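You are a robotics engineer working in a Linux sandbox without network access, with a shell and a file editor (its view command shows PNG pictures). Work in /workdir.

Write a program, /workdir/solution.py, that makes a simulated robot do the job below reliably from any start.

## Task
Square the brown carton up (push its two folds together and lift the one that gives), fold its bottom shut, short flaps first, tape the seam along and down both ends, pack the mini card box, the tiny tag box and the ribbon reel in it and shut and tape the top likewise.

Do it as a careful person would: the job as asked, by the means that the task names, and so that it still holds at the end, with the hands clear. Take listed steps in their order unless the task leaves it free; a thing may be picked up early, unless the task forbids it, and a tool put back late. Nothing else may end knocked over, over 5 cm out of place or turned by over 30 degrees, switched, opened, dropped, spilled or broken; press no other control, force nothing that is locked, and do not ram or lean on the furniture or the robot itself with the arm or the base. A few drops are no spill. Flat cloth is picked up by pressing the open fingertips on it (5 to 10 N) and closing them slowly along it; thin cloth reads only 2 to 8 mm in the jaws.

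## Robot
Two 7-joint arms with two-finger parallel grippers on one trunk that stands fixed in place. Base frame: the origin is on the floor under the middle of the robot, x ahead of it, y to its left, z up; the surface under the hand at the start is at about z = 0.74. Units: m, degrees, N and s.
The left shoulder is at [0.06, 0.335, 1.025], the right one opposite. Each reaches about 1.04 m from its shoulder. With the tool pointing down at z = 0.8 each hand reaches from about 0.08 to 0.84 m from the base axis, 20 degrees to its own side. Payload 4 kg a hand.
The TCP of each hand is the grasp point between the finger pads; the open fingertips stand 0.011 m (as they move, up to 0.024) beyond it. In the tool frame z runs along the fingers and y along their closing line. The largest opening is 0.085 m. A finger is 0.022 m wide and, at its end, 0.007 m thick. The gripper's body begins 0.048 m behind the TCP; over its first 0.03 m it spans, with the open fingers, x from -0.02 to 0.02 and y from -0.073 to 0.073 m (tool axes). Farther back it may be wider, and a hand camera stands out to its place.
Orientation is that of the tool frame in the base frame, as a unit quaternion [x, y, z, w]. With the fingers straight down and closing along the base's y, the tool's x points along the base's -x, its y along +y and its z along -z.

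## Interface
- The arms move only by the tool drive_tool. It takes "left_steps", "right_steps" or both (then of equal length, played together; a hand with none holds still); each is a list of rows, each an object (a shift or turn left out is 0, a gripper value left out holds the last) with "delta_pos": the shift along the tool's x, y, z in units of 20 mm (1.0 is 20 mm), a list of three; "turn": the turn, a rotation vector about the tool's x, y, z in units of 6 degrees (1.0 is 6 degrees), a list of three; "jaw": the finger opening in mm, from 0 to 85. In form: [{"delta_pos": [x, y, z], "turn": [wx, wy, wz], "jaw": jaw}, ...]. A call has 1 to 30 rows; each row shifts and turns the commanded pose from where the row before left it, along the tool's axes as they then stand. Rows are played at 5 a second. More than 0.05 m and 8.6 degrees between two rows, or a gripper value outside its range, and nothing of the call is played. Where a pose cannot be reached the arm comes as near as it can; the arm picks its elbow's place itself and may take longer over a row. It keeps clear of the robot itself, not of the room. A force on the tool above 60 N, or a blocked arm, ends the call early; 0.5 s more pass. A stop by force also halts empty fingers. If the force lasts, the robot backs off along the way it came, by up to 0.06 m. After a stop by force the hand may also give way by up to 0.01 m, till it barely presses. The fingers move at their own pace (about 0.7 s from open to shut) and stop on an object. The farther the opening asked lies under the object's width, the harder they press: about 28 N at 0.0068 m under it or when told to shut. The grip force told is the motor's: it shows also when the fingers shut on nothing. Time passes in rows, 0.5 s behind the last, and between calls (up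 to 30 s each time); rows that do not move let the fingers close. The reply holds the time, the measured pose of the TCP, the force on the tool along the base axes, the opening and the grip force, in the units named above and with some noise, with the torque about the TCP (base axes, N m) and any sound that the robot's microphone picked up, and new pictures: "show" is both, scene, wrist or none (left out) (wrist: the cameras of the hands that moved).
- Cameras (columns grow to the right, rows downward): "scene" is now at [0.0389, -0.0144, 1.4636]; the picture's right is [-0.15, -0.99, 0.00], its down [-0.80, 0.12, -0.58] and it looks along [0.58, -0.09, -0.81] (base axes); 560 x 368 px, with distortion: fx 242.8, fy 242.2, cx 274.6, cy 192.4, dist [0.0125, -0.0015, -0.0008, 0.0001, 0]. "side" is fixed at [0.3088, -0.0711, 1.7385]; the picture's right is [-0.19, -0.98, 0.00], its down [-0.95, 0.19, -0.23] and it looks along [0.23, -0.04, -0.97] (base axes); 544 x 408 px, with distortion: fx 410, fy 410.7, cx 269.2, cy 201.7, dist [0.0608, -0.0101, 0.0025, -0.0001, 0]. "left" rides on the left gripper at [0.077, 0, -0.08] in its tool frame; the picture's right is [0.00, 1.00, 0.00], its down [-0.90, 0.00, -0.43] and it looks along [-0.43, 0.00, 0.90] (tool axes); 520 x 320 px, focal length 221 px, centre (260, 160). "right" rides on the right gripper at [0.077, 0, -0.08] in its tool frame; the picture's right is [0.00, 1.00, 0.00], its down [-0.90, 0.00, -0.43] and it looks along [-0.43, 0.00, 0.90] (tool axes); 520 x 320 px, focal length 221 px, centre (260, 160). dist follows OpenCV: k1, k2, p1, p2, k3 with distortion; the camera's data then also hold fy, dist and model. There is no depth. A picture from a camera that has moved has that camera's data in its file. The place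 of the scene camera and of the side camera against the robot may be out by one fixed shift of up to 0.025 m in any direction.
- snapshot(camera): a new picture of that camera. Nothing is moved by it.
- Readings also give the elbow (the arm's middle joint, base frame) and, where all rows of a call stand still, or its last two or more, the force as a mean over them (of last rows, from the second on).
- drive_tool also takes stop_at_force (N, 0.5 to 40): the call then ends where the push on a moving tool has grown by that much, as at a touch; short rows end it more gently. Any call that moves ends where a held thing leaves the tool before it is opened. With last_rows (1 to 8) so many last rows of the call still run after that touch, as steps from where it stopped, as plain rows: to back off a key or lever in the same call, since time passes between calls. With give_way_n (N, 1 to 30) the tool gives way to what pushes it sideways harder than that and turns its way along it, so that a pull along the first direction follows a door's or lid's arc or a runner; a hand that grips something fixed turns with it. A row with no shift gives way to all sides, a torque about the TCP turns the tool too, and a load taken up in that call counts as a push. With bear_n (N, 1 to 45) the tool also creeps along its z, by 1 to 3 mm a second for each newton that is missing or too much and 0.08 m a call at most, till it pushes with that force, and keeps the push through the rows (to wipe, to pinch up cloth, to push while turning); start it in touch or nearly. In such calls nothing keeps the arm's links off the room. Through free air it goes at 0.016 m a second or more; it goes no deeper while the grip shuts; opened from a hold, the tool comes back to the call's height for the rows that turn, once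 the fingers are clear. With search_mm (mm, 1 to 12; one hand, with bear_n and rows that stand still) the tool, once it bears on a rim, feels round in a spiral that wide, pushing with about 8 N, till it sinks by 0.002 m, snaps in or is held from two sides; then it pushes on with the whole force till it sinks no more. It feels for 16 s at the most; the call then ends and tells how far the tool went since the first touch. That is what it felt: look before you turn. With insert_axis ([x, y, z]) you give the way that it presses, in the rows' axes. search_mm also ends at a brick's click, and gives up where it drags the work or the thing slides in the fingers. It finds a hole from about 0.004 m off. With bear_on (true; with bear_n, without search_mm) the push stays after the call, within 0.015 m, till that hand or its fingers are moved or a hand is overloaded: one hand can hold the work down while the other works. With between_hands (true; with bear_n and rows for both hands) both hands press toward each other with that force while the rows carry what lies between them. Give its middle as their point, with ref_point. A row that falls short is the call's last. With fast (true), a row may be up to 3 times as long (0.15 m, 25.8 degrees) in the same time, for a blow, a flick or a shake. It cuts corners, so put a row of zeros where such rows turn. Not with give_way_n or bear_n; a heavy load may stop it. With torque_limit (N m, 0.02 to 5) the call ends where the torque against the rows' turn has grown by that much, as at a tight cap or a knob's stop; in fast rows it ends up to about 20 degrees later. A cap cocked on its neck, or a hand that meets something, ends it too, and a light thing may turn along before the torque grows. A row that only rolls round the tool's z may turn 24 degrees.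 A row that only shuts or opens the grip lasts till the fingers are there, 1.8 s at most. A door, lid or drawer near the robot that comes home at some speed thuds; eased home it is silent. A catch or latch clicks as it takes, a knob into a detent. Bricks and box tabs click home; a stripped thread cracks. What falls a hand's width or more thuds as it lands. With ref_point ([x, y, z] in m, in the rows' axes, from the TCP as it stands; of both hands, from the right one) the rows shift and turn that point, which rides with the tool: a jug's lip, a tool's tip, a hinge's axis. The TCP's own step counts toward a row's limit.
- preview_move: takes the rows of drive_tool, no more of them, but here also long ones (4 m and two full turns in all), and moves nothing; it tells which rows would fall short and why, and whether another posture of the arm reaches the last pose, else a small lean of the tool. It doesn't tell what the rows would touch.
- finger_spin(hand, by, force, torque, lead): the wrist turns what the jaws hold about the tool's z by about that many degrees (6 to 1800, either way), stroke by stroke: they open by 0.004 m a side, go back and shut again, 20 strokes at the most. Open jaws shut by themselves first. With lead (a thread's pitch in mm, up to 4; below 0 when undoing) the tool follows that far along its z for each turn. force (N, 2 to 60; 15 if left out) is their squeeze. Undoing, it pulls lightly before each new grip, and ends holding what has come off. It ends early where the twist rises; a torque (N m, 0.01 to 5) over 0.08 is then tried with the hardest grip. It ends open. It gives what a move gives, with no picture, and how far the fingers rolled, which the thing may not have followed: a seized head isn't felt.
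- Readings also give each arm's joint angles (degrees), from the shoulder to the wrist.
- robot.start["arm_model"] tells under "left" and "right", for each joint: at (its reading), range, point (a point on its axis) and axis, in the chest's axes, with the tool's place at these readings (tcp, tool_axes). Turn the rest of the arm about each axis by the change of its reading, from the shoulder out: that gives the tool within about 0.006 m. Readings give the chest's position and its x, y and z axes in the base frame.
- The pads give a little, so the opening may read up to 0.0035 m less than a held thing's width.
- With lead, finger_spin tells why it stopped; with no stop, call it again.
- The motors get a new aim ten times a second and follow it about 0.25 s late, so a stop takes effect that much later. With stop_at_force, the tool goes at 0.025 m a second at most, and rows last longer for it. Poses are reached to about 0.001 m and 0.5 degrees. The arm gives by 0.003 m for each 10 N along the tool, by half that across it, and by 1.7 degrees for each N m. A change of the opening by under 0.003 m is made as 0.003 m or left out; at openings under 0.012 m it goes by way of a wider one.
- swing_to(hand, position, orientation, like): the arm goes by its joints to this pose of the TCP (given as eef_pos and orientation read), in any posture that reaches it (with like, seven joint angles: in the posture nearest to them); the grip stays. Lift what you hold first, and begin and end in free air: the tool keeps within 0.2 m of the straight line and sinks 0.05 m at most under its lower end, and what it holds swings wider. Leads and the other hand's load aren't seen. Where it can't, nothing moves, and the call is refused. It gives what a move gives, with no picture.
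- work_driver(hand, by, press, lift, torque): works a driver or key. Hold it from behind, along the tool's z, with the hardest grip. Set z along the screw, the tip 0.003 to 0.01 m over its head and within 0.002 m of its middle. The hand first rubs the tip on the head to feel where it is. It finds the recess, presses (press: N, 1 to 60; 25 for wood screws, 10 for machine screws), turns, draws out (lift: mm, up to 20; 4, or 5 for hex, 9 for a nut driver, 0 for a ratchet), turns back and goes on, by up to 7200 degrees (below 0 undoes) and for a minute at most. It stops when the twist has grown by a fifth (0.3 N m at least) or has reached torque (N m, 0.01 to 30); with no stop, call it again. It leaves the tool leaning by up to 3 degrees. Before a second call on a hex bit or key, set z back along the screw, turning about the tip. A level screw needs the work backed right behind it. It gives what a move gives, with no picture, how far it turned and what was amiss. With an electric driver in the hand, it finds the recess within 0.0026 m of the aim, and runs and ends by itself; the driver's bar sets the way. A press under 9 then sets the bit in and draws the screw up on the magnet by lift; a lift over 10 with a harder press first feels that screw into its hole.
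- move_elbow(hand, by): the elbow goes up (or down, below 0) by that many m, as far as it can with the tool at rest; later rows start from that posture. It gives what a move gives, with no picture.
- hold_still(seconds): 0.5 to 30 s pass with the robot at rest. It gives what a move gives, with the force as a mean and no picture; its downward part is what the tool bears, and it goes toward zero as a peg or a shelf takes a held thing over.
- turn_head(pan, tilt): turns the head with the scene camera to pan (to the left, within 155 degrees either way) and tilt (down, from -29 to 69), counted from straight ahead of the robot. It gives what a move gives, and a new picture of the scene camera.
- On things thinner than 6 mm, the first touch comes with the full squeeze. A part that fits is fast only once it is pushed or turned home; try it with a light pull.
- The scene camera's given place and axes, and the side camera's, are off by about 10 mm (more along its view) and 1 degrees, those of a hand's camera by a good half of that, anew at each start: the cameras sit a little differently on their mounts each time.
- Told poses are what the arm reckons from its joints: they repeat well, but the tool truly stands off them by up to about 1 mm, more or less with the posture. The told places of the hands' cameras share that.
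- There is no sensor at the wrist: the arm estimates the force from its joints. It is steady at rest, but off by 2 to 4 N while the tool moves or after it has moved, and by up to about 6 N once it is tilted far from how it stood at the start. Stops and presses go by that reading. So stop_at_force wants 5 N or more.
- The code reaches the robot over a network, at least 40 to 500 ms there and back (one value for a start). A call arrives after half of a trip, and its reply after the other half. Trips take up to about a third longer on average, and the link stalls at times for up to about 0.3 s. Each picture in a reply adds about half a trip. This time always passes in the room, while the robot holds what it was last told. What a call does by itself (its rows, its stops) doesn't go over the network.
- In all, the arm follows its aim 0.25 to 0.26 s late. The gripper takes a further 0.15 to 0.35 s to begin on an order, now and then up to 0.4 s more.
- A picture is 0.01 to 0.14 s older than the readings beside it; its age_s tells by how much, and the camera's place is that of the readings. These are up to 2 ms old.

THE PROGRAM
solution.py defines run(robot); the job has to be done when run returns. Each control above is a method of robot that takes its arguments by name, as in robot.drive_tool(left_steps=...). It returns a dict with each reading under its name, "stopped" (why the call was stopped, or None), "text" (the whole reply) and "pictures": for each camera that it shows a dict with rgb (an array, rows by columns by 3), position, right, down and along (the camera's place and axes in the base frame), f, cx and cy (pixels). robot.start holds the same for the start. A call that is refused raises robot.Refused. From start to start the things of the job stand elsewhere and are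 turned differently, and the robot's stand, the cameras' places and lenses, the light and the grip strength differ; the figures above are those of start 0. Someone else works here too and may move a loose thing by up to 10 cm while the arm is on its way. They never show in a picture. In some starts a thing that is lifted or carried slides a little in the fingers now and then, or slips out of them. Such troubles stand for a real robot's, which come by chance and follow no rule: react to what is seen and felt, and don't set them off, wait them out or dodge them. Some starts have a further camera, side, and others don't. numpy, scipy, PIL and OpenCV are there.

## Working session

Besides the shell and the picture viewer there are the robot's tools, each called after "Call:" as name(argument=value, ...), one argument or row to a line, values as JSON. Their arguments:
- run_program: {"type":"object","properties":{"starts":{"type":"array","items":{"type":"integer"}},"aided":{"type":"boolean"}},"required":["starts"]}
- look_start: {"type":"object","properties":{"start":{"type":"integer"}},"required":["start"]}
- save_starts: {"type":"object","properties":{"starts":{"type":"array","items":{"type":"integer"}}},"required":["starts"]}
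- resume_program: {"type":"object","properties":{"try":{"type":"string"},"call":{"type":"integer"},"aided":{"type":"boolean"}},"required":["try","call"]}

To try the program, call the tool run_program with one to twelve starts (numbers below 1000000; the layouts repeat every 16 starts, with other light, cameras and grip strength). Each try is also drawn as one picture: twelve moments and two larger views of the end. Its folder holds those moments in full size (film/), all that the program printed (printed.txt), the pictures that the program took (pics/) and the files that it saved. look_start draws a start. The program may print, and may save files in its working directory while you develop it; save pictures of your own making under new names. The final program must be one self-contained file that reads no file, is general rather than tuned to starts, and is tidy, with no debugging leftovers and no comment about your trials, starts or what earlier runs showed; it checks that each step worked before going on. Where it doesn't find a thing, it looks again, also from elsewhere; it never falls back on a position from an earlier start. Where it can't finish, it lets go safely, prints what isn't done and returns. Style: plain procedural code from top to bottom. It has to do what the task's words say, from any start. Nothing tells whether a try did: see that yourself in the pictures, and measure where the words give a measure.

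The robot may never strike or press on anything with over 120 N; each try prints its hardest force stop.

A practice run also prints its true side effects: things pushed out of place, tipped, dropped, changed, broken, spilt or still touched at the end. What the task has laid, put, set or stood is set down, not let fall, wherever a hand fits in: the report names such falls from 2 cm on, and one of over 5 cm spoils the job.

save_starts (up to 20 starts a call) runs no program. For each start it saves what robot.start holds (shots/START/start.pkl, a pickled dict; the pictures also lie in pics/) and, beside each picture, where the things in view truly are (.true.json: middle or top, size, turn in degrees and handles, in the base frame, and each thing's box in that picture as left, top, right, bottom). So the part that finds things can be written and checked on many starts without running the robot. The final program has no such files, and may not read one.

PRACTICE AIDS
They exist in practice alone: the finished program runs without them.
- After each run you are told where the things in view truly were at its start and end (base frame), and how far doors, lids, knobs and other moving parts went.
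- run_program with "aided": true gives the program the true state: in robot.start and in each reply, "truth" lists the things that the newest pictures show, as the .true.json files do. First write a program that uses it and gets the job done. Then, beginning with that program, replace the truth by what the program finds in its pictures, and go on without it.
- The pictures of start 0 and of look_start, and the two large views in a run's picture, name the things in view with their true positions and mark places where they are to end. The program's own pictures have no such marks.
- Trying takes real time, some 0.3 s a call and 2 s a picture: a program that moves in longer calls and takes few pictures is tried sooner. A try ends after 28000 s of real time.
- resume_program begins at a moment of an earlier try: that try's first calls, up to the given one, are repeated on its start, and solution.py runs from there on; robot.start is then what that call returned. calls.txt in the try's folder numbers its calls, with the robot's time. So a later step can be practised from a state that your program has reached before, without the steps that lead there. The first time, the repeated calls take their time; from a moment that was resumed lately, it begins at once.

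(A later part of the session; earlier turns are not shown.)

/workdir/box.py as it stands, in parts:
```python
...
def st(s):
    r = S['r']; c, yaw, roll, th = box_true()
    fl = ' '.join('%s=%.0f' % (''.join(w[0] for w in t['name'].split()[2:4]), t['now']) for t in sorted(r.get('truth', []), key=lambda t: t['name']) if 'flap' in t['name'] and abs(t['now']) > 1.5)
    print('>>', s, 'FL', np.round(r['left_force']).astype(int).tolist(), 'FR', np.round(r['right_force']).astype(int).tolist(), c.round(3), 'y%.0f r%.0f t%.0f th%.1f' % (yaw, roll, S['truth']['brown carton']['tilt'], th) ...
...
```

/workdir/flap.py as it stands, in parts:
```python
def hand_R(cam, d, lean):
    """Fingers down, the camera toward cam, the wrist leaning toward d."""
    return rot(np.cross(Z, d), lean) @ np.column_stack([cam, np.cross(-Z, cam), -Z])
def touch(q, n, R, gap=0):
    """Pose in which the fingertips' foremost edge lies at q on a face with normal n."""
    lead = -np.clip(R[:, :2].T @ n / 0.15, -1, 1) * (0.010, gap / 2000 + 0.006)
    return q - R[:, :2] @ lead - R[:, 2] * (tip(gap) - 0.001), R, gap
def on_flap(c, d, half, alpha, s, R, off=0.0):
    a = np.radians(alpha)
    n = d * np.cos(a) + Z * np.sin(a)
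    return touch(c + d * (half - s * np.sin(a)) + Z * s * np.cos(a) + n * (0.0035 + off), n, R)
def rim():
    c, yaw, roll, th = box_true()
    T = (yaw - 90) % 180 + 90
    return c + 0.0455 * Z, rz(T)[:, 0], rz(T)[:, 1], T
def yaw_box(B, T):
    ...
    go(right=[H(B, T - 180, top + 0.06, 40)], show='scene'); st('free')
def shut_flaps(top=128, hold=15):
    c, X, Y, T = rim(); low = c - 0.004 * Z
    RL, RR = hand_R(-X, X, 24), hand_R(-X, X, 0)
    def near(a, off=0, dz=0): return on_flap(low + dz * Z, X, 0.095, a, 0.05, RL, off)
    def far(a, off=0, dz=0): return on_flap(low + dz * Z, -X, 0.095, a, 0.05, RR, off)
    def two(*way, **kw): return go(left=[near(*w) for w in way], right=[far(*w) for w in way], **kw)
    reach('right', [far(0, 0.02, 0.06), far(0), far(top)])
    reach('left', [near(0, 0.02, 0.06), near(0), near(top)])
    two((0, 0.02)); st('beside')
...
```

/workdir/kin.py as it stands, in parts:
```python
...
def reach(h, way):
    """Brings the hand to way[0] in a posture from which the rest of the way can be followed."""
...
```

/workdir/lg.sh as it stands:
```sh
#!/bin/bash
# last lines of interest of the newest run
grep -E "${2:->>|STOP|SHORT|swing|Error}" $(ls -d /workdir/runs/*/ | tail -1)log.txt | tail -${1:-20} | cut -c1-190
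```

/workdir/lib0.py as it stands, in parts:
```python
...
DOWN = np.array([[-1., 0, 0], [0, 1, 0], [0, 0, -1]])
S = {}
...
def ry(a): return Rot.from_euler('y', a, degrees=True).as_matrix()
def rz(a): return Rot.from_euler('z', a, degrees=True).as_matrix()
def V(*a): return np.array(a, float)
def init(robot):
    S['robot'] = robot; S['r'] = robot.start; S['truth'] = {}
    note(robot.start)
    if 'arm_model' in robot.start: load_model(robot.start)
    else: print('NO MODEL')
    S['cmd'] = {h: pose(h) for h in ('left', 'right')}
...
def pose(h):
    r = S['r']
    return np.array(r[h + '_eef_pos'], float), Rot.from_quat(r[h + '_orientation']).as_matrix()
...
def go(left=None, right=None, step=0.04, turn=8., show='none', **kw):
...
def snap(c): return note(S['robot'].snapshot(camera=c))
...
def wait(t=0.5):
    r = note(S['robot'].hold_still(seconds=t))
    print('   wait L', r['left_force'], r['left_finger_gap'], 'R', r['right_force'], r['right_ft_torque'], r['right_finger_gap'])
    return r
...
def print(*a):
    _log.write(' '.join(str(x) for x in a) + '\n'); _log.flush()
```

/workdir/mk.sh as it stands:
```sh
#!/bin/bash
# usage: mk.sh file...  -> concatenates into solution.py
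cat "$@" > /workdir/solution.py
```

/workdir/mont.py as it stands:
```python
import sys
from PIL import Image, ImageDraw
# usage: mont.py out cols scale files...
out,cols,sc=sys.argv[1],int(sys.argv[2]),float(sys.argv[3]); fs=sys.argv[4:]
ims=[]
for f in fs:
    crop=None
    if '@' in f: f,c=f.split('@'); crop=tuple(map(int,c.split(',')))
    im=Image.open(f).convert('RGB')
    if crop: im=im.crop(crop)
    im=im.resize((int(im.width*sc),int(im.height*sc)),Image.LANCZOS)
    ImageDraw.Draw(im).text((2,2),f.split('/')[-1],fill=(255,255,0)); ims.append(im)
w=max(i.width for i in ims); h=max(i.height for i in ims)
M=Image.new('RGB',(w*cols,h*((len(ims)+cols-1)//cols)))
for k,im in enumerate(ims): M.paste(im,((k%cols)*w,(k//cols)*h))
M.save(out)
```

```bash
cd /workdir; ./lg.sh 30 '>>|STOP|SHORT|swing|MODEL'
```

```text
 swing plan right margin 42 [-4, 13, -26, 93, 6, 75, -106]
 swing right None [ 0.5 -0.1 -0.4] [-3, 13, -25, 93, 6, 75, -106]
>> pinched FL [1, 0, 5] FR [0, 3, 0] [ 0.496 -0.209  0.854] y-83 r-90 t90 th87.8 
>> yawed FL [1, -1, 5] FR [0, 1, 0] [ 0.489 -0.251  0.854] y3 r-91 t90 th79.8 
>> free FL [1, -1, 4] FR [0, 1, 0] [ 0.489 -0.25   0.854] y3 r-90 t90 th79.7 
 swing plan left margin 30 [66, 48, -23, 45, 41, 87, -86]
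 swing left None [0.1 0.2 0.5] [66, 48, -25, 46, 42, 88, -87]
>> beside FL [0, 0, 2] FR [1, 2, 0] [ 0.489 -0.25   0.854] y3 r-90 t90 th79.7 
>> in FL [-1, -4, 8] FR [1, 0, 3] [ 0.484 -0.253  0.854] y2 r-90 t90 th87.2 lb=120 rb=130
>> back FL [1, 0, 2] FR [0, 0, -1] [ 0.484 -0.253  0.854] y2 r-90 t90 th87.1 lb=73 rb=78
>> spread FL [2, -2, 3] FR [2, 1, 2] [ 0.484 -0.253  0.854] y2 r-90 t90 th87.1 lb=90 rb=90
>> first 45 FL [0, 2, 5] FR [0, 0, 1] [ 0.486 -0.283  0.854] y12 r-90 t90 th87.1 bb=5 ft=3 lb=91 rb=91
 t268.1 SHORT left [ 0.4311 -0.2372  0.9509] err [ 3.  -2.  25.9] 2.3 F [-0.2, 5.8, 31.9] gap 0.0 q [58, 50, -22, 56, 42, 72, -87]
>> first FL [0, 6, 32] FR [1, -2, 0] [ 0.491 -0.302  0.852] y13 r-90 t90 th87.1 bb=11 bt=-12 ft=14 lb=89 rb=89
>> second FL [1, -1, 32] FR [0, 2, 1] [ 0.489 -0.308  0.853] y9 r-91 t90 th89.9 bb=13 bt=-3 ft=2 lb=76 rb=89
 t276.6 SHORT left [ 0.4164 -0.2542  0.9517] err [ 7.6  1.2 18.7] 1.7 F [6.7, 6.1, 24.0] gap 0.0 q [60, 52, -21, 52, 42, 75, -87]
 t277.8 SHORT left [ 0.4151 -0.2523  0.9478] err [ 5.8  3.1 16.9] 1.8 F [2.1, 10.6, 20.8] gap 0.0349 q [60, 51, -21, 53, 42, 74, -87]
 t279.0 SHORT left [ 0.4152 -0.2535  0.9471] err [ 5.9  1.9 25.2] 2.8 F [0.1, 12.8, 30.5] gap 0.0351 q [60, 51, -21, 54, 42, 73, -88]
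>> held FL [0, 13, 30] FR [1, -6, 0] [ 0.482 -0.326  0.856] y13 r-90 t89 th88.3 bb=20 bt=-14 ft=19 lb=77 rb=98
>> right off FL [0, -2, 3] FR [0, 2, -1] [ 0.486 -0.357  0.853] y37 r-90 t90 th87.2 bb=5 bt=-4 ft=7 lb=73 rb=87
```

```bash
cd /workdir; ls runs/021_start0/pics | grep png | tr '\n' ' '; P=runs/021_start0/pics; python3 mont.py tmp/m.png 3 2.0 $(ls $P/*scene.png | sed -n '4,6p' | sed 's/$/@230,90,430,290/')
```

```text
052_scene.png 053_scene.png 060_scene.png 064_scene.png 067_scene.png 071_scene.png 072_scene.png 073_scene.png 075_scene.png 078_scene.png 079_right.png 079_scene.png 
```

View /workdir/tmp/m.png

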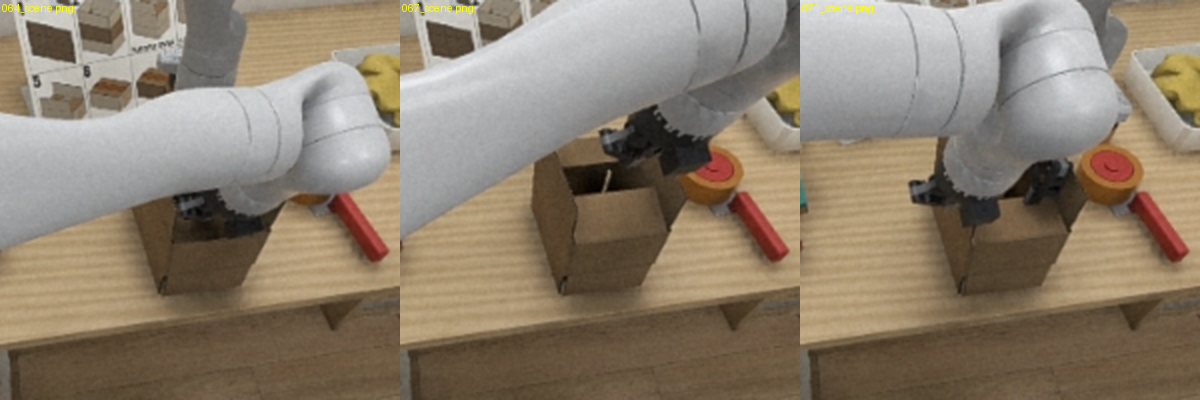

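```bash
cd /workdir
python3 - <<'EOF'
s=open('/workdir/flap.py').read()
i=s.index("def shut_flaps")
s=s[:i]+'''def shut_short(top=150, hold=15):
    c, X, Y, T = rim(); low = c - 0.0045 * Z
    RL, RR = hand_R(-X, X, 24), hand_R(-X, X, 0)
    def near(a, off=0, dz=0): return on_flap(low + dz * Z, X, 0.095, a, 0.05, hand_R(-X, X, 24 - max(0, a - 110) / 8), off)
    def far(a, off=0, dz=0): return on_flap(low + dz * Z, -X, 0.095, a, 0.05, RR, off)
    def two(*way, **kw): return go(left=[near(*w) for w in way], right=[far(*w) for w in way], **kw)
    reach('right', [far(0, 0.02, 0.06), far(0), far(top)])
    reach('left', [near(0, 0.02, 0.06), near(0), near(top)])
    two((0, 0.02)); st('beside')
    two(*[(a,) for a in np.linspace(0, top, 11)], step=0.008, show='scene'); st('in')
    if hold: wait(hold)
    two(*[(a,) for a in np.linspace(top, 80, 5)], (60, 0, 0.07), step=0.012, show='scene'); st('back')
def shut_long(hold=20):
    c, X, Y, T = rim()
    def side(d, a, off=0, dz=0): return on_flap(c + dz * Z, d, 0.0675, a, 0.045, hand_R(d, d, 25), off)
    def two(*way, **kw): return go(left=[side(-Y, *w) for w in way], right=[side(Y, *w) for w in way], **kw)
    for h, d in (('left', -Y), ('right', Y)):
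        reach(h, [side(d, 0, 0.03, 0.06), side(d, 0), side(d, 90)])
    two((0, 0.02)); st('beside')
    two((0,), (10,), (20,), step=0.006, show='scene'); st('long 20')
    two(*[(a,) for a in (35, 50, 65, 80, 90)], step=0.008, show='scene'); st('long 90')
    two((90, -0.004), step=0.008, show='scene'); st('long pressed')
    wait(hold)
    two((75,), (60,), (45,), (30, 0.03, 0.03), (0, 0.10, 0.08), step=0.015, show='scene'); st('long off')
def holder(c, X, x, z, gap=44, lean=22):
    return touch(c + x * X + (0.0035 + z) * Z, Z, hand_R(-X, X, lean), gap)
def hold_flaps():
    c, X, Y, T = rim()
    way = [holder(c, X, 0.078, z) for z in (0.09, 0.045, -0.006)]
    reach('left', way)
    go(left=way[1:], step=0.008, show='both'); st('held')
'''
open('/workdir/flap.py','w').write(s)
EOF
cat > gun1.py <<'EOF'

ROLLER = V(0.1415, -0.0505, 0)
def gun_axes(travel, phi):
    X = rz(travel)[:, 0]
    c, s = np.cos(np.radians(phi)), np.sin(np.radians(phi))
    u = -Z * c + X * s; v = -X * c - Z * s
    return np.column_stack([u, v, np.cross(u, v)])
def gun_pose(p, travel, phi):
    G = gun_axes(travel, phi)
    return (p + G @ S['gp'], G @ S['gR'])
def gun_true():
    from scipy.optimize import least_squares
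    g = S['truth']['red tape gun']; p, R = pose('right')
    c = V(*g['centre']); hd = V(*g['handles'][0]); R0 = R @ (rz(180) @ DOWN).T
    def res(x):
        G = R0 @ Rot.from_rotvec(x).as_matrix()
        return np.r_[(G @ V(-0.0928, -0.017, 0) - (hd - c)) / 0.0005, (np.degrees(np.arccos(G[2, 2])) - g['tilt']) / 0.4, x[0] / 0.05, x[2] / 0.05,
            ((np.degrees(np.arctan2(G[1, 0], G[0, 0])) - g['yaw'] + 180) % 360 - 180) / 0.4 * np.hypot(G[0, 0], G[1, 0])]
    s = least_squares(res, np.zeros(3))
    G = R0 @ Rot.from_rotvec(s.x).as_matrix()
    roller = c + G @ ROLLER
    gp, gR = G.T @ (p - roller), G.T @ R
    print('>>   GUN roller', roller, 'tcp in gun', gp + ROLLER, 'rot', np.degrees(s.x).round(1), 'res %.1f' % s.cost, 'gap', S['r']['right_finger_gap'])
    return gp, gR
def pick_gun(u=-0.04):
    g = S['truth']['red tape gun']; G = rz(g['yaw'])
    p = V(*g['centre']) + G @ V(u, -0.017, 0.003); R = G @ rz(180) @ DOWN
    S['gun_home'] = p, R
    reach('right', [(p + 0.16 * Z, R, 45), (p, R)])
    go(right=[(p + 0.05 * Z, R, 45), (p, R)])
    go(right=[(p, R, 0)]); wait(0.5)
    go(right=[(p + 0.06 * Z, R), (p + 0.12 * Z, R)], step=0.01)
    go(right=[(p + 0.25 * Z, R)], show='both'); gun_true()
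def tau_test():
    q = V(0.48, -0.47, 1.12)
    for tau in (38, 20, 0, -15, -30, -45, -15):
        go(right=[(q, gun_axes(183, 0) @ ry(-tau) @ rz(180) @ DOWN)], show='both'); print('>> tau', tau); S['gp'], S['gR'] = gun_true()
EOF
cat > e6.py <<'EOF'

def run(robot):
    init(robot); snap('scene'); snap('side')
    yaw_box(V(0.48, -0.25, 0), 183)
    shut_short()
    shut_long()
    hold_flaps()
    pick_gun()
    tau_test()
EOF
./mk.sh lib0.py kin.py box.py flap.py gun1.py e6.py
```

```text
(no output)
```

Call:
resume_program(
  try="016_start0",
  call=38,
  aided=true,
)

```text
start 0: the program ran to its end; ended at 325 s after 37 calls; force stops 0; side effects: carton back bottom is still touched; carton front bottom is still touched; tape gun is still touched; picture: runs/022_start0/film.png
truly, at the start (base frame, m): brown carton middle [0.481, -0.077, 0.742], turned -83.0 degrees; mini card box middle [0.633, 0.079, 0.756], turned 9.0 degrees; brown carton inside top [0.442, -0.082, 0.811], turned -83.0 degrees; tiny tag box middle [0.503, 0.1, 0.754], turned 144.0 degrees; ribbon reel middle [0.764, 0.078, 0.753], turned -167.0 degrees; brown carton back top flap middle [0.576, -0.202, 0.75], turned to 0.0 degrees (shut 90.0, open 0.0); brown carton back wall middle [0.497, -0.211, 0.75], turned to 178.0 degrees (shut 90.0, open 0.0); brown carton back bottom flap middle [0.417, -0.221, 0.75], turned to 0.0 degrees (shut 90.0, open 0.0); red tape gun middle [0.538, -0.52, 0.769], turned 5.0 degrees; brown carton front top flap middle [0.56, -0.068, 0.742], turned to 0.0 degrees (shut 90.0, open 0.0); brown carton left top flap middle [0.553, -0.041, 0.748], turned to 0.0 degrees (shut 90.0, open 0.0); brown carton left wall middle [0.478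, -0.05, 0.748], turned to 2.0 degrees (shut 90.0, open 0.0); brown carton front bottom flap middle [0.401, -0.087, 0.742], turned to 0.0 degrees (shut 90.0, open 0.0); carton leaflet middle [0.878, -0.221, 0.873], turned -81.0 degrees; brown carton left bottom flap middle [0.402, -0.059, 0.748], turned to 0.0 degrees (shut 90.0, open 0.0)
truly, at the end (base frame, m): brown carton middle [0.484, -0.324, 0.854], turned 2.0 degrees; mini card box middle [0.633, 0.079, 0.756], turned 9.0 degrees; brown carton inside top [0.482, -0.254, 0.894], turned 2.0 degrees; tiny tag box middle [0.503, 0.1, 0.754], turned 144.0 degrees; ribbon reel middle [0.764, 0.078, 0.753], turned -167.0 degrees; brown carton left bottom flap middle [0.423, -0.258, 0.896], turned to 89.7 degrees (shut 90.0, open 0.0); red tape gun middle [0.497, -0.449, 1.079], turned 93.0 degrees; brown carton left wall middle [0.388, -0.257, 0.854], turned to 87.3 degrees (shut 90.0, open 0.0); brown carton front bottom flap middle [0.483, -0.289, 0.9], turned to 90.0 degrees (shut 90.0, open 0.0); brown carton back bottom flap middle [0.487, -0.219, 0.9], turned to 89.8 degrees (shut 90.0, open 0.0); brown carton back wall middle [0.486, -0.185, 0.854], turned to 92.7 degrees (shut 90.0, open 0.0); brown carton right bottom flap middle [0.547, -0.251, 0.894], turned to 92.9 degrees (shut 90.0, open 0.0); brown carton left top flap middle [0.388, -0.257, 0.778], turned to -0.0 degrees (shut 90.0, open 0.0); brown carton front top flap middle [0.484, -0.323, 0.774], turned to 0.7 degrees (shut 90.0, open 0.0); brown carton back top flap middle [0.486, -0.185, 0.774], turned to 0.6 degrees (shut 90.0, open 0.0); brown carton right wall middle [0.582, -0.251, 0.854], turned to 87.3 degrees (shut 90.0, open 0.0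)
truly, parts that move: brown carton back top flap turns from 90 (shut) to 0 (open) degrees: 0 at the start, 0 to 0.8 on the way, 0.6 at the end; brown carton back wall turns from 90 (shut) to 0 (open) degrees: 178 at the start, 92.2 to 178 on the way, 92.7 at the end; brown carton back bottom flap turns from 90 (shut) to 0 (open) degrees: 0 at the start, -0.6 to 90.3 on the way, 89.8 at the end; brown carton front top flap turns from 90 (shut) to 0 (open) degrees: 0 at the start, 0 to 0.8 on the way, 0.7 at the end; brown carton left top flap turns from 90 (shut) to 0 (open) degrees: 0 at the start, 0 to 0 on the way, -0 at the end; brown carton left wall turns from 90 (shut) to 0 (open) degrees: 2 at the start, 2 to 87.8 on the way, 87.3 at the end; brown carton front bottom flap turns from 90 (shut) to 0 (open) degrees: 0 at the start, -0.5 to 90.3 on the way, 90 at the end; brown carton left bottom flap turns from 90 (shut) to 0 (open) degrees: 0 at the start, 0 to 143 on the way, 89.7 at the end
```

```bash
cd /workdir; ./lg.sh 34 '>>|STOP|SHORT|swing|MODEL'
```

```text
 swing plan right margin 42 [-4, 13, -26, 93, 6, 75, -106]
 swing right None [ 0.1 -0.4 -0.2] [-6, 13, -28, 93, 6, 75, -107]
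>> pinched FL [1, 0, 4] FR [0, 2, 0] [ 0.497 -0.209  0.854] y-83 r-90 t90 th87.8 
>> yawed FL [1, 0, 4] FR [0, 2, 0] [ 0.488 -0.251  0.854] y3 r-91 t91 th81.1 
>> free FL [1, 0, 4] FR [1, 0, -1] [ 0.488 -0.252  0.854] y3 r-90 t90 th81.1 
 swing plan left margin 30 [66, 48, -23, 45, 41, 88, -86]
 swing left None [-0.1  0.1 -1. ] [67, 48, -22, 45, 40, 87, -86]
>> beside FL [-1, -2, 3] FR [0, 0, 0] [ 0.488 -0.252  0.854] y3 r-90 t90 th81.1 
>> in FL [5, -3, 5] FR [-2, 2, 2] [ 0.483 -0.254  0.854] y3 r-90 t90 th87.1 lb=143 rb=153
>> back FL [0, -2, 2] FR [0, 0, -1] [ 0.484 -0.255  0.854] y3 r-90 t90 th87.1 lb=86 rb=93
>> beside FL [1, 1, 4] FR [0, 2, 0] [ 0.484 -0.255  0.854] y3 r-90 t90 th87.1 lb=86 rb=93
>> long 20 FL [1, 8, 5] FR [0, -7, 0] [ 0.486 -0.255  0.854] y2 r-90 t90 th87.5 bb=17 fb=15 lb=87 rb=93
>> long 90 FL [2, 2, 7] FR [2, 1, 6] [ 0.486 -0.255  0.854] y2 r-90 t90 th87.5 bb=84 fb=86 lb=90 rb=93
>> long pressed FL [2, 1, 7] FR [2, -1, 6] [ 0.486 -0.255  0.854] y2 r-90 t90 th87.5 bb=89 fb=90 lb=90 rb=93
>> long off FL [2, -3, 2] FR [0, 2, 0] [ 0.485 -0.254  0.854] y2 r-90 t90 th87.3 bb=53 fb=53 lb=89 rb=93
>> held FL [1, -3, 12] FR [1, 2, 0] [ 0.485 -0.255  0.854] y2 r-90 t90 th87.3 bb=90 fb=89 lb=90 rb=93
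>>   GUN roller [ 0.6614 -0.559   0.9117] tcp in gun [-0.0526 -0.0173 -0.0045] rot [ 0.1 35.7 -0. ] res 1.8 gap 0.022
>> tau 38
>>   GUN roller [ 0.4476 -0.4839  0.9267] tcp in gun [-0.0525 -0.0171 -0.0051] rot [-0.8 36.   0.1] res 3.1 gap 0.022
>> tau 20
>>   GUN roller [ 0.4448 -0.424   0.9328] tcp in gun [-0.0522 -0.017  -0.0057] rot [-0.4 36.   0.4] res 2.0 gap 0.022
>> tau 0
>>   GUN roller [ 0.4429 -0.3624  0.9603] tcp in gun [-0.0522 -0.0176 -0.0056] rot [ 0.2 36.2  0.2] res 3.4 gap 0.022
>> tau -15
>>   GUN roller [ 0.4425 -0.3408  0.9793] tcp in gun [-0.0512 -0.0175 -0.0034] rot [ 0.5 28.9  0.1] res 6.1 gap 0.022
>> tau -30
>>   GUN roller [ 0.4415 -0.3205  1.0047] tcp in gun [-0.0491 -0.0172 -0.0015] rot [ 0.3 23.   0.2] res 0.7 gap 0.022
>> tau -45
>>   GUN roller [ 0.4394 -0.3186  1.0143] tcp in gun [-0.0452 -0.0169  0.0012] rot [ 0.8  9.9 -0.1] res 0.8 gap 0.022
>> tau -15
>>   GUN roller [ 0.4435 -0.3946  0.9496] tcp in gun [-0.0455 -0.0167  0.0013] rot [-0.4  9.   0.1] res 0.3 gap 0.022
```

```bash
cd /workdir
cat > tape.py <<'EOF'

def gs(s):
    r = S['r']; st(s); gun_true()
    print('>>      tq', r['right_ft_torque'], [t for t in S['truth'] if 'tape' in t and 'gun' not in t], r['text'].split('sound')[1][:80] if 'sound' in r['text'] else '')
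def tape_test():
    c, X, Y, T = rim(); top = c + 0.0025 * Z
    def G(x, z, phi): return gun_pose(top + x * X + z * Z, T, phi)
    S['gp'], S['gR'] = gun_true()
    f0 = 15
    go(right=[G(-0.135, 0.05, f0), G(-0.125, -0.05, f0)], show='both'); gs('before wall')
    go(right=[G(-0.1105 + 0.008, -0.05, f0)], step=0.004, show='both'); wait(1); gs('on wall')
    go(right=[G(-0.1105 + 0.008, -0.004, f0)], step=0.006, show='both'); gs('up wall')
    go(right=[G(-0.0985 - (0.012 - p) * np.cos(a), -0.002 + (0.012 - p) * np.sin(a), f0) for a, p in ((0.5, 0.007), (1.0, 0.005), (1.57, 0.003))], step=0.004); gs('corner')
    go(right=[G(-0.07, 0.007, 0), G(0.0, 0.007, 0)], step=0.008, turn=4, show='both'); snap('left'); snap('side'); gs('top')
EOF
cat > e7.py <<'EOF'

def run(robot):
    init(robot); snap('scene'); snap('side'); snap('right'); snap('left')
    tape_test()
EOF
./mk.sh lib0.py kin.py box.py flap.py gun1.py tape.py e7.py
```

```text
(no output)
```

Call:
resume_program(
  try="022_start0",
  call=37,
  aided=true,
)

```text
start 0: the program ran to its end; ended at 216 s after 12 calls; force stops 0; side effects: none; picture: runs/023_start0/film.png
truly, at the start (base frame, m): brown carton middle [0.481, -0.077, 0.742], turned -83.0 degrees; mini card box middle [0.633, 0.079, 0.756], turned 9.0 degrees; brown carton inside top [0.442, -0.082, 0.811], turned -83.0 degrees; tiny tag box middle [0.503, 0.1, 0.754], turned 144.0 degrees; ribbon reel middle [0.764, 0.078, 0.753], turned -167.0 degrees; brown carton back top flap middle [0.576, -0.202, 0.75], turned to 0.0 degrees (shut 90.0, open 0.0); brown carton back wall middle [0.497, -0.211, 0.75], turned to 178.0 degrees (shut 90.0, open 0.0); brown carton back bottom flap middle [0.417, -0.221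, 0.75], turned to 0.0 degrees (shut 90.0, open 0.0); red tape gun middle [0.538, -0.52, 0.769], turned 5.0 degrees; brown carton front top flap middle [0.56, -0.068, 0.742], turned to 0.0 degrees (shut 90.0, open 0.0); brown carton left top flap middle [0.553, -0.041, 0.748], turned to 0.0 degrees (shut 90.0, open 0.0); brown carton left wall middle [0.478, -0.05, 0.748], turned to 2.0 degrees (shut 90.0, open 0.0); brown carton front bottom flap middle [0.401, -0.087, 0.742], turned to 0.0 degrees (shut 90.0, open 0.0); carton leaflet middle [0.878, -0.221, 0.873], turned -81.0 degrees; brown carton left bottom flap middle [0.402, -0.059, 0.748], turned to 0.0 degrees (shut 90.0, open 0.0)
truly, at the end (base frame, m): brown carton middle [0.428, -0.215, 0.854], turned -83.0 degrees; mini card box middle [0.633, 0.079, 0.756], turned 9.0 degrees; brown carton inside top [0.497, -0.206, 0.894], turned -83.0 degrees; tiny tag box middle [0.503, 0.1, 0.754], turned 144.0 degrees; ribbon reel middle [0.764, 0.078, 0.753], turned -167.0 degrees; brown carton left wall middle [0.485, -0.112, 0.854], turned to 87.8 degrees (shut 90.0, open 0.0); brown carton left bottom flap middle [0.485, -0.112, 0.93], turned to -0.0 degrees (shut 90.0, open 0.0); brown carton left top flap middle [0.485, -0.112, 0.778], turned to -0.0 degrees (shut 90.0, open 0.0); brown carton back wall middle [0.566, -0.202, 0.854], turned to 92.2 degrees (shut 90.0, open 0.0); brown carton front bottom flap middle [0.428, -0.215, 0.934], turned to 0.0 degrees (shut 90.0, open 0.0); brown carton back bottom flap middle [0.566, -0.202, 0.934], turned to 0.0 degrees (shut 90.0, open 0.0); brown carton front top flap middle [0.428, -0.215, 0.774], turned to 0.2 degrees (shut 90.0, open 0.0); brown carton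 back top flap middle [0.566, -0.203, 0.774], turned to 0.7 degrees (shut 90.0, open 0.0); brown carton right bottom flap middle [0.509, -0.305, 0.93], turned to 0.0 degrees (shut 90.0, open 0.0); brown carton right wall middle [0.509, -0.305, 0.854], turned to 87.8 degrees (shut 90.0, open 0.0); brown carton right top flap middle [0.509, -0.305, 0.778], turned to 0.0 degrees (shut 90.0, open 0.0)
truly, parts that move: brown carton back top flap turns from 90 (shut) to 0 (open) degrees: 0 at the start, 0 to 0.7 on the way, 0.7 at the end; brown carton back wall turns from 90 (shut) to 0 (open) degrees: 178 at the start, 47.1 to 178 on the way, 92.2 at the end; brown carton back bottom flap turns from 90 (shut) to 0 (open) degrees: 0 at the start, 0 to 0 on the way, 0 at the end; brown carton front top flap turns from 90 (shut) to 0 (open) degrees: 0 at the start, 0 to 0.2 on the way, 0.2 at the end; brown carton left top flap turns from 90 (shut) to 0 (open) degrees: 0 at the start, 0 to 0 on the way, -0 at the end; brown carton left wall turns from 90 (shut) to 0 (open) degrees: 2 at the start, 2 to 132.9 on the way, 87.8 at the end; brown carton front bottom flap turns from 90 (shut) to 0 (open) degrees: 0 at the start, 0 to 0 on the way, 0 at the end; brown carton left bottom flap turns from 90 (shut) to 0 (open) degrees: 0 at the start, 0 to 0 on the way, -0 at the end
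```

```bash
cd /workdir; ./lg.sh 34 '>>|STOP|SHORT|swing|MODEL'; ls runs/023_start0/pics | grep png | tr '\n' ' '
```

```text
>>   GUN roller [ 0.6838 -0.5562  0.769 ] tcp in gun [-0.006   0.1693  0.091 ] rot [-55.2  53.5 -78.7] res 566.8 gap 0.0
>> before wall FL [2, -1, 4] FR [0, 0, 0] [ 0.497 -0.209  0.854] y-83 r-90 t90 th87.8 
>>   GUN roller [ 0.683  -0.5591  0.7671] tcp in gun [-0.0919 -0.0585  0.1708] rot [-25.2 104.  126.4] res 1033.2 gap 0.0
>>      tq [0.08, 0.14, -0.08] [] 
>> on wall FL [2, 0, 4] FR [-2, 1, -1] [ 0.497 -0.209  0.854] y-83 r-90 t90 th87.8 
>>   GUN roller [ 0.683  -0.5591  0.7671] tcp in gun [-0.0918 -0.0359  0.1696] rot [-25.  103.9 126.5] res 1034.3 gap 0.0
>>      tq [0.07, -0.02, -0.04] [] 
>> up wall FL [2, 0, 4] FR [1, 0, -2] [ 0.497 -0.209  0.854] y-83 r-90 t90 th87.8 
>>   GUN roller [ 0.683  -0.5591  0.7671] tcp in gun [-0.0926 -0.0336  0.216 ] rot [-25.2 103.7 126.5] res 1035.4 gap 0.0
>>      tq [-0.08, 0.05, -0.51] [] 
>> corner FL [2, 0, 4] FR [0, 1, -1] [ 0.497 -0.209  0.854] y-83 r-90 t90 th87.8 
>>   GUN roller [ 0.683  -0.5591  0.7671] tcp in gun [-0.0919 -0.0289  0.2271] rot [-25.  103.8 126.3] res 1031.6 gap 0.0
>>      tq [-0.07, -0.06, -0.29] [] 
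>> top FL [2, 0, 5] FR [0, 1, -1] [ 0.497 -0.209  0.854] y-83 r-90 t90 th87.8 
>>   GUN roller [ 0.6831 -0.5587  0.7671] tcp in gun [-0.0972  0.1019  0.2841] rot [-22.5 118.2 111.1] res 801.7 gap 0.0
>>      tq [0.11, 0.08, -0.3] [] 
051_scene.png 052_side.png 053_right.png 054_left.png 055_right.png 055_scene.png 056_right.png 056_scene.png 058_right.png 058_scene.png 060_right.png 060_scene.png 061_left.png 062_side.png 
```

```bash
cd /workdir; tail -32 runs/022_start0/calls.txt | tr '\n' ';'
```

```text
44 218.7 s drive_tool;45 220.0 s drive_tool;46 221.0 s drive_tool;47 223.2 s drive_tool;48 231.4 s swing_to;49 233.2 s drive_tool;50 238.7 s drive_tool;51 254.3 s hold_still;52 258.6 s drive_tool;53 261.9 s drive_tool;54 264.9 s drive_tool;55 265.9 s drive_tool;56 268.0 s drive_tool;57 270.6 s drive_tool;58 271.4 s drive_tool;59 292.0 s hold_still;60 296.0 s drive_tool;61 299.2 s drive_tool;62 302.4 s drive_tool;63 305.4 s drive_tool;64 307.2 s drive_tool;65 309.0 s drive_tool;66 310.1 s hold_still;67 313.0 s drive_tool;68 314.5 s drive_tool;69 317.9 s drive_tool;70 319.1 s drive_tool;71 320.3 s drive_tool;72 321.5 s drive_tool;73 322.7 s drive_tool;74 323.7 s drive_tool;75 325.1 s drive_tool;
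```

Call:
resume_program(
  try="022_start0",
  call=75,
  aided=true,
)

```text
start 0: the program ran to its end; ended at 344 s after 12 calls; force stops 0; side effects: carton back bottom is still touched; carton front bottom is still touched; tape gun is still touched; picture: runs/024_start0/film.png
truly, at the start (base frame, m): brown carton middle [0.481, -0.077, 0.742], turned -83.0 degrees; mini card box middle [0.633, 0.079, 0.756], turned 9.0 degrees; brown carton inside top [0.442, -0.082, 0.811], turned -83.0 degrees; tiny tag box middle [0.503, 0.1, 0.754], turned 144.0 degrees; ribbon reel middle [0.764, 0.078, 0.753], turned -167.0 degrees; brown carton back top flap middle [0.576, -0.202, 0.75], turned to 0.0 degrees (shut 90.0, open 0.0); brown carton back wall middle [0.497, -0.211, 0.75], turned to 178.0 degrees (shut 90.0, open 0.0); brown carton back bottom flap middle [0.417, -0.221, 0.75], turned to 0.0 degrees (shut 90.0, open 0.0); red tape gun middle [0.538, -0.52, 0.769], turned 5.0 degrees; brown carton front top flap middle [0.56, -0.068, 0.742], turned to 0.0 degrees (shut 90.0, open 0.0); brown carton left top flap middle [0.553, -0.041, 0.748], turned to 0.0 degrees (shut 90.0, open 0.0); brown carton left wall middle [0.478, -0.05, 0.748], turned to 2.0 degrees (shut 90.0, open 0.0); brown carton front bottom flap middle [0.401, -0.087, 0.742], turned to 0.0 degrees (shut 90.0, open 0.0); carton leaflet middle [0.878, -0.221, 0.873], turned -81.0 degrees; brown carton left bottom flap middle [0.402, -0.059, 0.748], turned to 0.0 degrees (shut 90.0, open 0.0)
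truly, at the end (base frame, m): brown carton middle [0.484, -0.324, 0.854], turned 2.0 degrees; mini card box middle [0.633, 0.079, 0.756], turned 9.0 degrees; brown carton inside top [0.481, -0.254, 0.894], turned 2.0 degrees; tiny tag box middle [0.503, 0.1, 0.754], turned 144.0 degrees; ribbon reel middle [0.764, 0.078, 0.753], turned -167.0 degrees; brown carton left bottom flap middle [0.422, -0.258, 0.895], turned to 90.6 degrees (shut 90.0, open 0.0); red tape gun middle [0.534, -0.252, 1.053], turned -136.0 degrees; brown carton left wall middle [0.388, -0.258, 0.854], turned to 87.2 degrees (shut 90.0, open 0.0); brown carton front bottom flap middle [0.483, -0.289, 0.899], turned to 90.4 degrees (shut 90.0, open 0.0); brown carton back bottom flap middle [0.487, -0.219, 0.899], turned to 90.4 degrees (shut 90.0, open 0.0); brown carton back wall middle [0.485, -0.185, 0.854], turned to 92.8 degrees (shut 90.0, open 0.0); brown carton right bottom flap middle [0.547, -0.25, 0.894], turned to 92.2 degrees (shut 90.0, open 0.0); brown carton left top flap middle [0.388, -0.258, 0.778], turned to -0.0 degrees (shut 90.0, open 0.0); brown carton back top flap middle [0.485, -0.185, 0.774], turned to 0.7 degrees (shut 90.0, open 0.0); carton leaflet middle [0.878, -0.221, 0.873], turned -81.0 degrees
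truly, parts that move: brown carton back top flap turns from 90 (shut) to 0 (open) degrees: 0 at the start, 0 to 1.2 on the way, 0.7 at the end; brown carton back wall turns from 90 (shut) to 0 (open) degrees: 178 at the start, 92.2 to 178 on the way, 92.8 at the end; brown carton back bottom flap turns from 90 (shut) to 0 (open) degrees: 0 at the start, -0.5 to 90.4 on the way, 90.4 at the end; brown carton front top flap turns from 90 (shut) to 0 (open) degrees: 0 at the start, 0 to 0.4 on the way, 0.4 at the end; brown carton left top flap turns from 90 (shut) to 0 (open) degrees: 0 at the start, 0 to 0 on the way, -0 at the end; brown carton left wall turns from 90 (shut) to 0 (open) degrees: 2 at the start, 2 to 87.8 on the way, 87.2 at the end; brown carton front bottom flap turns from 90 (shut) to 0 (open) degrees: 0 at the start, -0.4 to 90.4 on the way, 90.4 at the end; brown carton left bottom flap turns from 90 (shut) to 0 (open) degrees: 0 at the start, 0 to 143.9 on the way, 90.6 at the end
```

```bash
cd /workdir; ./lg.sh 34 '>>|STOP|SHORT|swing|MODEL'; ls runs/024_start0/pics | grep png | tr '\n' ' '
```

```text
>>   GUN roller [ 0.4433 -0.3827  0.9548] tcp in gun [-0.0456 -0.0168  0.0014] rot [ 2.9 12.6  0. ] res 1.4 gap 0.022
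>> before wall FL [0, -2, 11] FR [2, 3, -2] [ 0.485 -0.254  0.854] y2 r-90 t90 th87.1 bb=90 fb=90 lb=90 rb=92
>>   GUN roller [ 0.6116 -0.2529  0.8538] tcp in gun [-0.0459 -0.017   0.0011] rot [-0.2 12.2  0.1] res 0.9 gap 0.022
>>      tq [-0.28, -0.32, -0.19] [] 
>> on wall FL [-2, -2, 12] FR [6, 4, -4] [ 0.484 -0.254  0.854] y2 r-90 t90 th87.1 bb=90 fb=90 lb=90 rb=92
>>   GUN roller [ 0.5966 -0.2531  0.8512] tcp in gun [-0.0459 -0.0169  0.0013] rot [ 0.9 12.1  0.8] res 1.3 gap 0.022
>>      tq [0.16, -1.0, -0.23] [] 
>> up wall FL [-2, -2, 12] FR [5, 3, -5] [ 0.484 -0.254  0.854] y2 r-91 t90 th87.1 bb=90 fb=90 lb=90 rb=92
>>   GUN roller [ 0.5945 -0.2533  0.897 ] tcp in gun [-0.0461 -0.017   0.0015] rot [-0.5 12.3  0.7] res 3.0 gap 0.022
>>      tq [-0.02, -0.78, -0.16] [] 
>> corner FL [-2, -1, 12] FR [5, 4, -2] [ 0.485 -0.255  0.854] y2 r-90 t90 th87.2 bb=90 fb=90 lb=90 rb=92
>>   GUN roller [ 0.5894 -0.2524  0.908 ] tcp in gun [-0.0468 -0.0169  0.0015] rot [ 0.2 12.3  0.9] res 2.8 gap 0.022
>>      tq [-0.1, -0.57, -0.03] [] 
>> top FL [-2, -1, 12] FR [2, 4, 4] [ 0.485 -0.255  0.854] y2 r-90 t90 th87.2 bb=90 fb=90 lb=91 rb=92
>>   GUN roller [ 0.4805 -0.2583  0.9128] tcp in gun [-0.0454 -0.0172  0.0018] rot [ 0.9 11.5 -1. ] res 1.6 gap 0.022
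>>      tq [0.08, -0.13, -0.17] [] 
097_right.png 097_scene.png 098_scene.png 099_side.png 100_right.png 101_left.png 102_right.png 102_scene.png 103_right.png 103_scene.png 105_right.png 105_scene.png 107_right.png 107_scene.png 108_left.png 109_side.png 
```

```bash
cd /workdir; P=runs/024_start0/pics; python3 mont.py tmp/m.png 2 1.3 $P/107_right.png $P/108_left.png $P/107_scene.png $P/109_side.png
```

```text
(no output)
```

View /workdir/tmp/m.png

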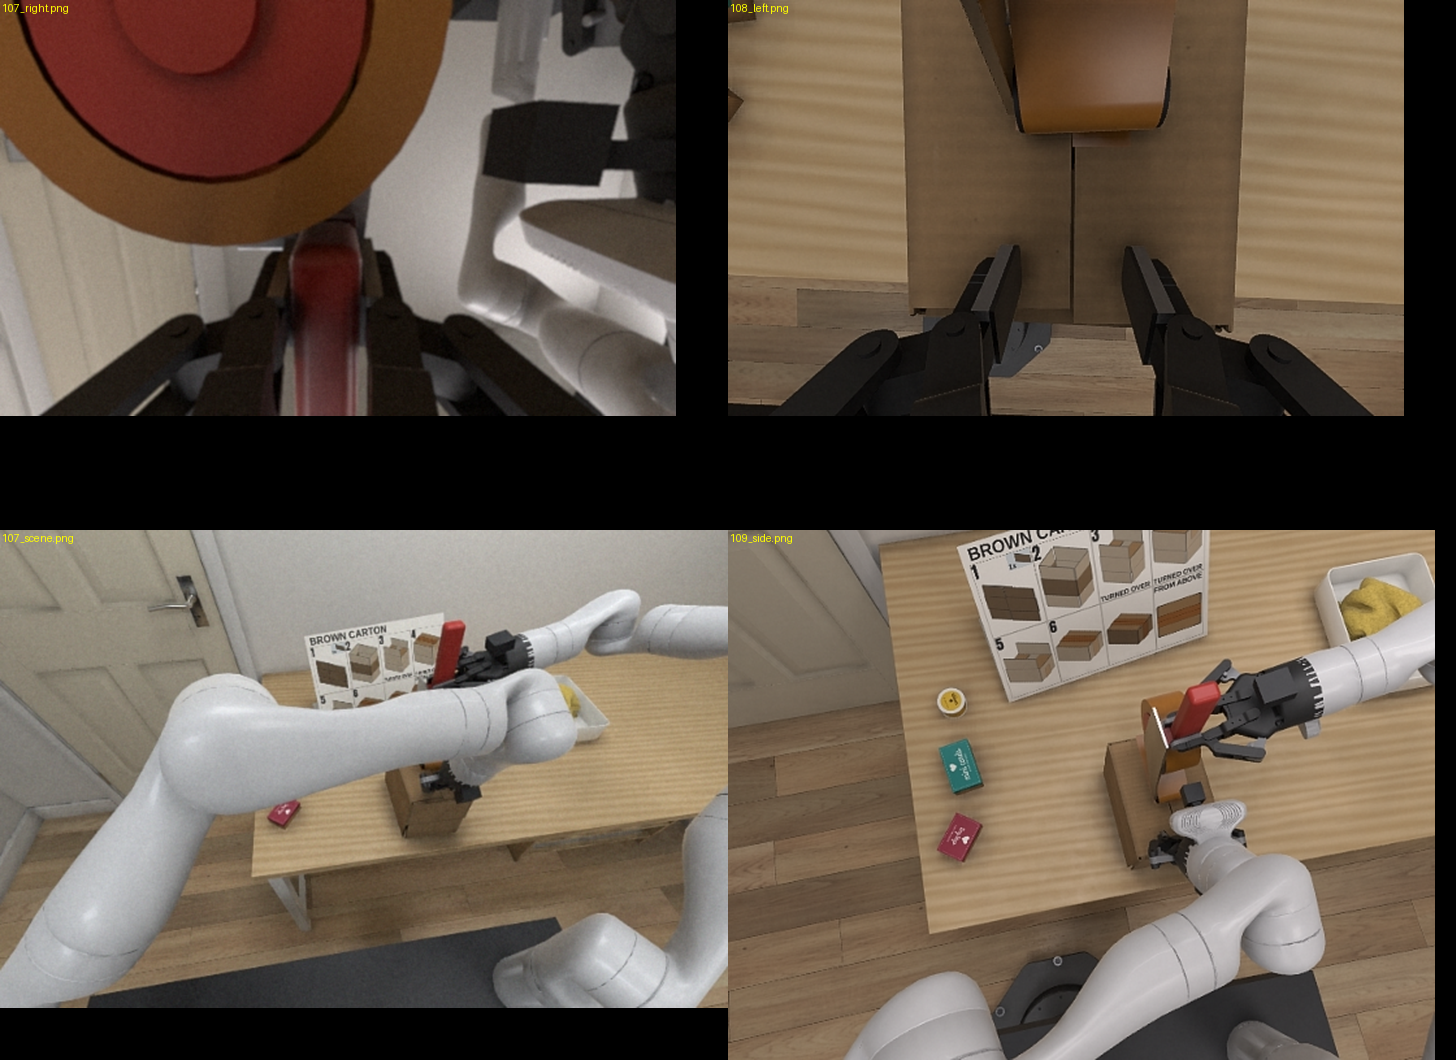

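```bash
cd /workdir; cat >> tape.py <<'EOF'
def look_side(c, X, Y, x=-0.05):
    way = [(c + x * X - 0.16 * Y + 0.04 * Z, hand_R(Y, -Y, 62), 85)]
    reach('left', way); snap('left')
def tape_test2():
    c, X, Y, T = rim(); top = c + 0.0025 * Z
    def G(x, z, phi): return gun_pose(top + x * X + z * Z, T, phi)
    S['gp'], S['gR'] = gun_true()
    p, R = S['cmd']['left']
    go(left=[(p + 0.03 * Z, R), (p + 0.06 * Z - 0.15 * Y, R)], show='both'); gs('left off')
    look_side(c, X, Y); gs('look')
    go(right=[G(0.01, 0.035, 0)], step=0.006, show='scene'); snap('left'); gs('lifted')
EOF
sed -i 's/tape_test()/tape_test2()/' e7.py; ./mk.sh lib0.py kin.py box.py flap.py gun1.py tape.py e7.py; tail -13 runs/024_start0/calls.txt | tr '\n' ';'
```

```text
75 328.5 s drive_tool;76 328.6 s snapshot;77 328.7 s snapshot;78 328.8 s snapshot;79 328.9 s snapshot;80 332.5 s drive_tool;81 334.3 s drive_tool;82 335.9 s hold_still;83 338.1 s drive_tool;84 339.7 s drive_tool;85 344.1 s drive_tool;86 344.2 s snapshot;87 344.3 s snapshot;
```

Call:
resume_program(
  try="024_start0",
  call=87,
  aided=true,
)

```text
start 0: the program ran to its end; ended at 352 s after 9 calls; force stops 0; side effects: tape gun is still touched; picture: runs/025_start0/film.png
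truly, at the start (base frame, m): brown carton middle [0.481, -0.077, 0.742], turned -83.0 degrees; mini card box middle [0.633, 0.079, 0.756], turned 9.0 degrees; brown carton inside top [0.442, -0.082, 0.811], turned -83.0 degrees; tiny tag box middle [0.503, 0.1, 0.754], turned 144.0 degrees; ribbon reel middle [0.764, 0.078, 0.753], turned -167.0 degrees; brown carton back top flap middle [0.576, -0.202, 0.75], turned to 0.0 degrees (shut 90.0, open 0.0); brown carton back wall middle [0.497, -0.211, 0.75], turned to 178.0 degrees (shut 90.0, open 0.0); brown carton back bottom flap middle [0.417, -0.221, 0.75], turned to 0.0 degrees (shut 90.0, open 0.0); red tape gun middle [0.538, -0.52, 0.769], turned 5.0 degrees; brown carton front top flap middle [0.56, -0.068, 0.742], turned to 0.0 degrees (shut 90.0, open 0.0); brown carton left top flap middle [0.553, -0.041, 0.748], turned to 0.0 degrees (shut 90.0, open 0.0); brown carton left wall middle [0.478, -0.05, 0.748], turned to 2.0 degrees (shut 90.0, open 0.0); brown carton front bottom flap middle [0.401, -0.087, 0.742], turned to 0.0 degrees (shut 90.0, open 0.0); carton leaflet middle [0.878, -0.221, 0.873], turned -81.0 degrees; brown carton left bottom flap middle [0.402, -0.059, 0.748], turned to 0.0 degrees (shut 90.0, open 0.0)
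truly, at the end (base frame, m): brown carton middle [0.484, -0.324, 0.854], turned 2.0 degrees; mini card box middle [0.633, 0.079, 0.756], turned 9.0 degrees; brown carton inside top [0.481, -0.254, 0.894], turned 2.0 degrees; tiny tag box middle [0.503, 0.1, 0.754], turned 144.0 degrees; ribbon reel middle [0.764, 0.078, 0.753], turned -167.0 degrees; red tape gun middle [0.527, -0.254, 1.076], turned -17.0 degrees; brown carton back wall middle [0.485, -0.185, 0.854], turned to 92.8 degrees (shut 90.0, open 0.0); brown carton back bottom flap middle [0.487, -0.219, 0.899], turned to 90.4 degrees (shut 90.0, open 0.0); brown carton right bottom flap middle [0.547, -0.25, 0.894], turned to 92.2 degrees (shut 90.0, open 0.0); brown carton right wall middle [0.581, -0.251, 0.854], turned to 87.2 degrees (shut 90.0, open 0.0); brown carton back top flap middle [0.485, -0.185, 0.774], turned to 0.7 degrees (shut 90.0, open 0.0); brown carton left bottom flap middle [0.422, -0.258, 0.895], turned to 90.6 degrees (shut 90.0, open 0.0); brown carton front bottom flap middle [0.483, -0.289, 0.899], turned to 90.3 degrees (shut 90.0, open 0.0); brown carton right top flap middle [0.581, -0.251, 0.778], turned to 0.0 degrees (shut 90.0, open 0.0); brown carton left wall middle [0.388, -0.258, 0.854], turned to 87.2 degrees (shut 90.0, open 0.0); brown carton left top flap middle [0.388, -0.258, 0.778], turned to -0.0 degrees (shut 90.0, open 0.0)
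truly, parts that move: brown carton back top flap turns from 90 (shut) to 0 (open) degrees: 0 at the start, 0 to 0.8 on the way, 0.7 at the end; brown carton back wall turns from 90 (shut) to 0 (open) degrees: 178 at the start, 92.8 to 178 on the way, 92.8 at the end; brown carton back bottom flap turns from 90 (shut) to 0 (open) degrees: 0 at the start, 0 to 90.4 on the way, 90.4 at the end; brown carton front top flap turns from 90 (shut) to 0 (open) degrees: 0 at the start, 0 to 0 on the way, 0 at the end; brown carton left top flap turns from 90 (shut) to 0 (open) degrees: 0 at the start, 0 to 0 on the way, -0 at the end; brown carton left wall turns from 90 (shut) to 0 (open) degrees: 2 at the start, 2 to 87.2 on the way, 87.2 at the end; brown carton front bottom flap turns from 90 (shut) to 0 (open) degrees: 0 at the start, 0 to 90.4 on the way, 90.3 at the end; brown carton left bottom flap turns from 90 (shut) to 0 (open) degrees: 0 at the start, 0 to 90.6 on the way, 90.6 at the end
```

```bash
cd /workdir; ./lg.sh 34 '>>|STOP|SHORT|swing|MODEL'; P=runs/025_start0/pics; ls $P | grep png | tr '\n' ' '; python3 mont.py tmp/m.png 2 1.3 $(ls $P/*left.png | tail -2)
```

```text
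>>   GUN roller [ 0.4805 -0.2583  0.9128] tcp in gun [-0.0452 -0.017   0.0016] rot [ 0.9 11.5 -1. ] res 1.6 gap 0.022
>> left off FL [1, -3, 2] FR [3, 3, 4] [ 0.485 -0.255  0.854] y2 r-90 t90 th87.2 bb=90 fb=90 lb=91 rb=92
>>   GUN roller [ 0.4804 -0.2581  0.9128] tcp in gun [-0.0452 -0.017   0.0017] rot [ 1.  11.5 -0.9] res 1.6 gap 0.022
>>      tq [0.03, -0.04, 0.08] [] 
>> look FL [1, -2, 3] FR [3, 3, 4] [ 0.485 -0.255  0.854] y2 r-90 t90 th87.2 bb=90 fb=90 lb=91 rb=92
>>   GUN roller [ 0.4804 -0.2582  0.9128] tcp in gun [-0.0452 -0.0169  0.0017] rot [ 1.  11.5 -0.9] res 1.6 gap 0.022
>>      tq [0.03, -0.09, -0.09] [] 
>> lifted FL [0, -2, 4] FR [3, 4, -3] [ 0.485 -0.255  0.854] y2 r-90 t90 th87.2 bb=90 fb=90 lb=91 rb=92
>>   GUN roller [ 0.4794 -0.2574  0.9335] tcp in gun [-0.045  -0.0172  0.0014] rot [-0.5 11.7 -0.1] res 1.0 gap 0.022
>>      tq [-0.06, -0.33, -0.1] [] 
111_side.png 113_scene.png 114_side.png 115_right.png 116_left.png 117_left.png 117_scene.png 119_left.png 120_scene.png 121_left.png 
```

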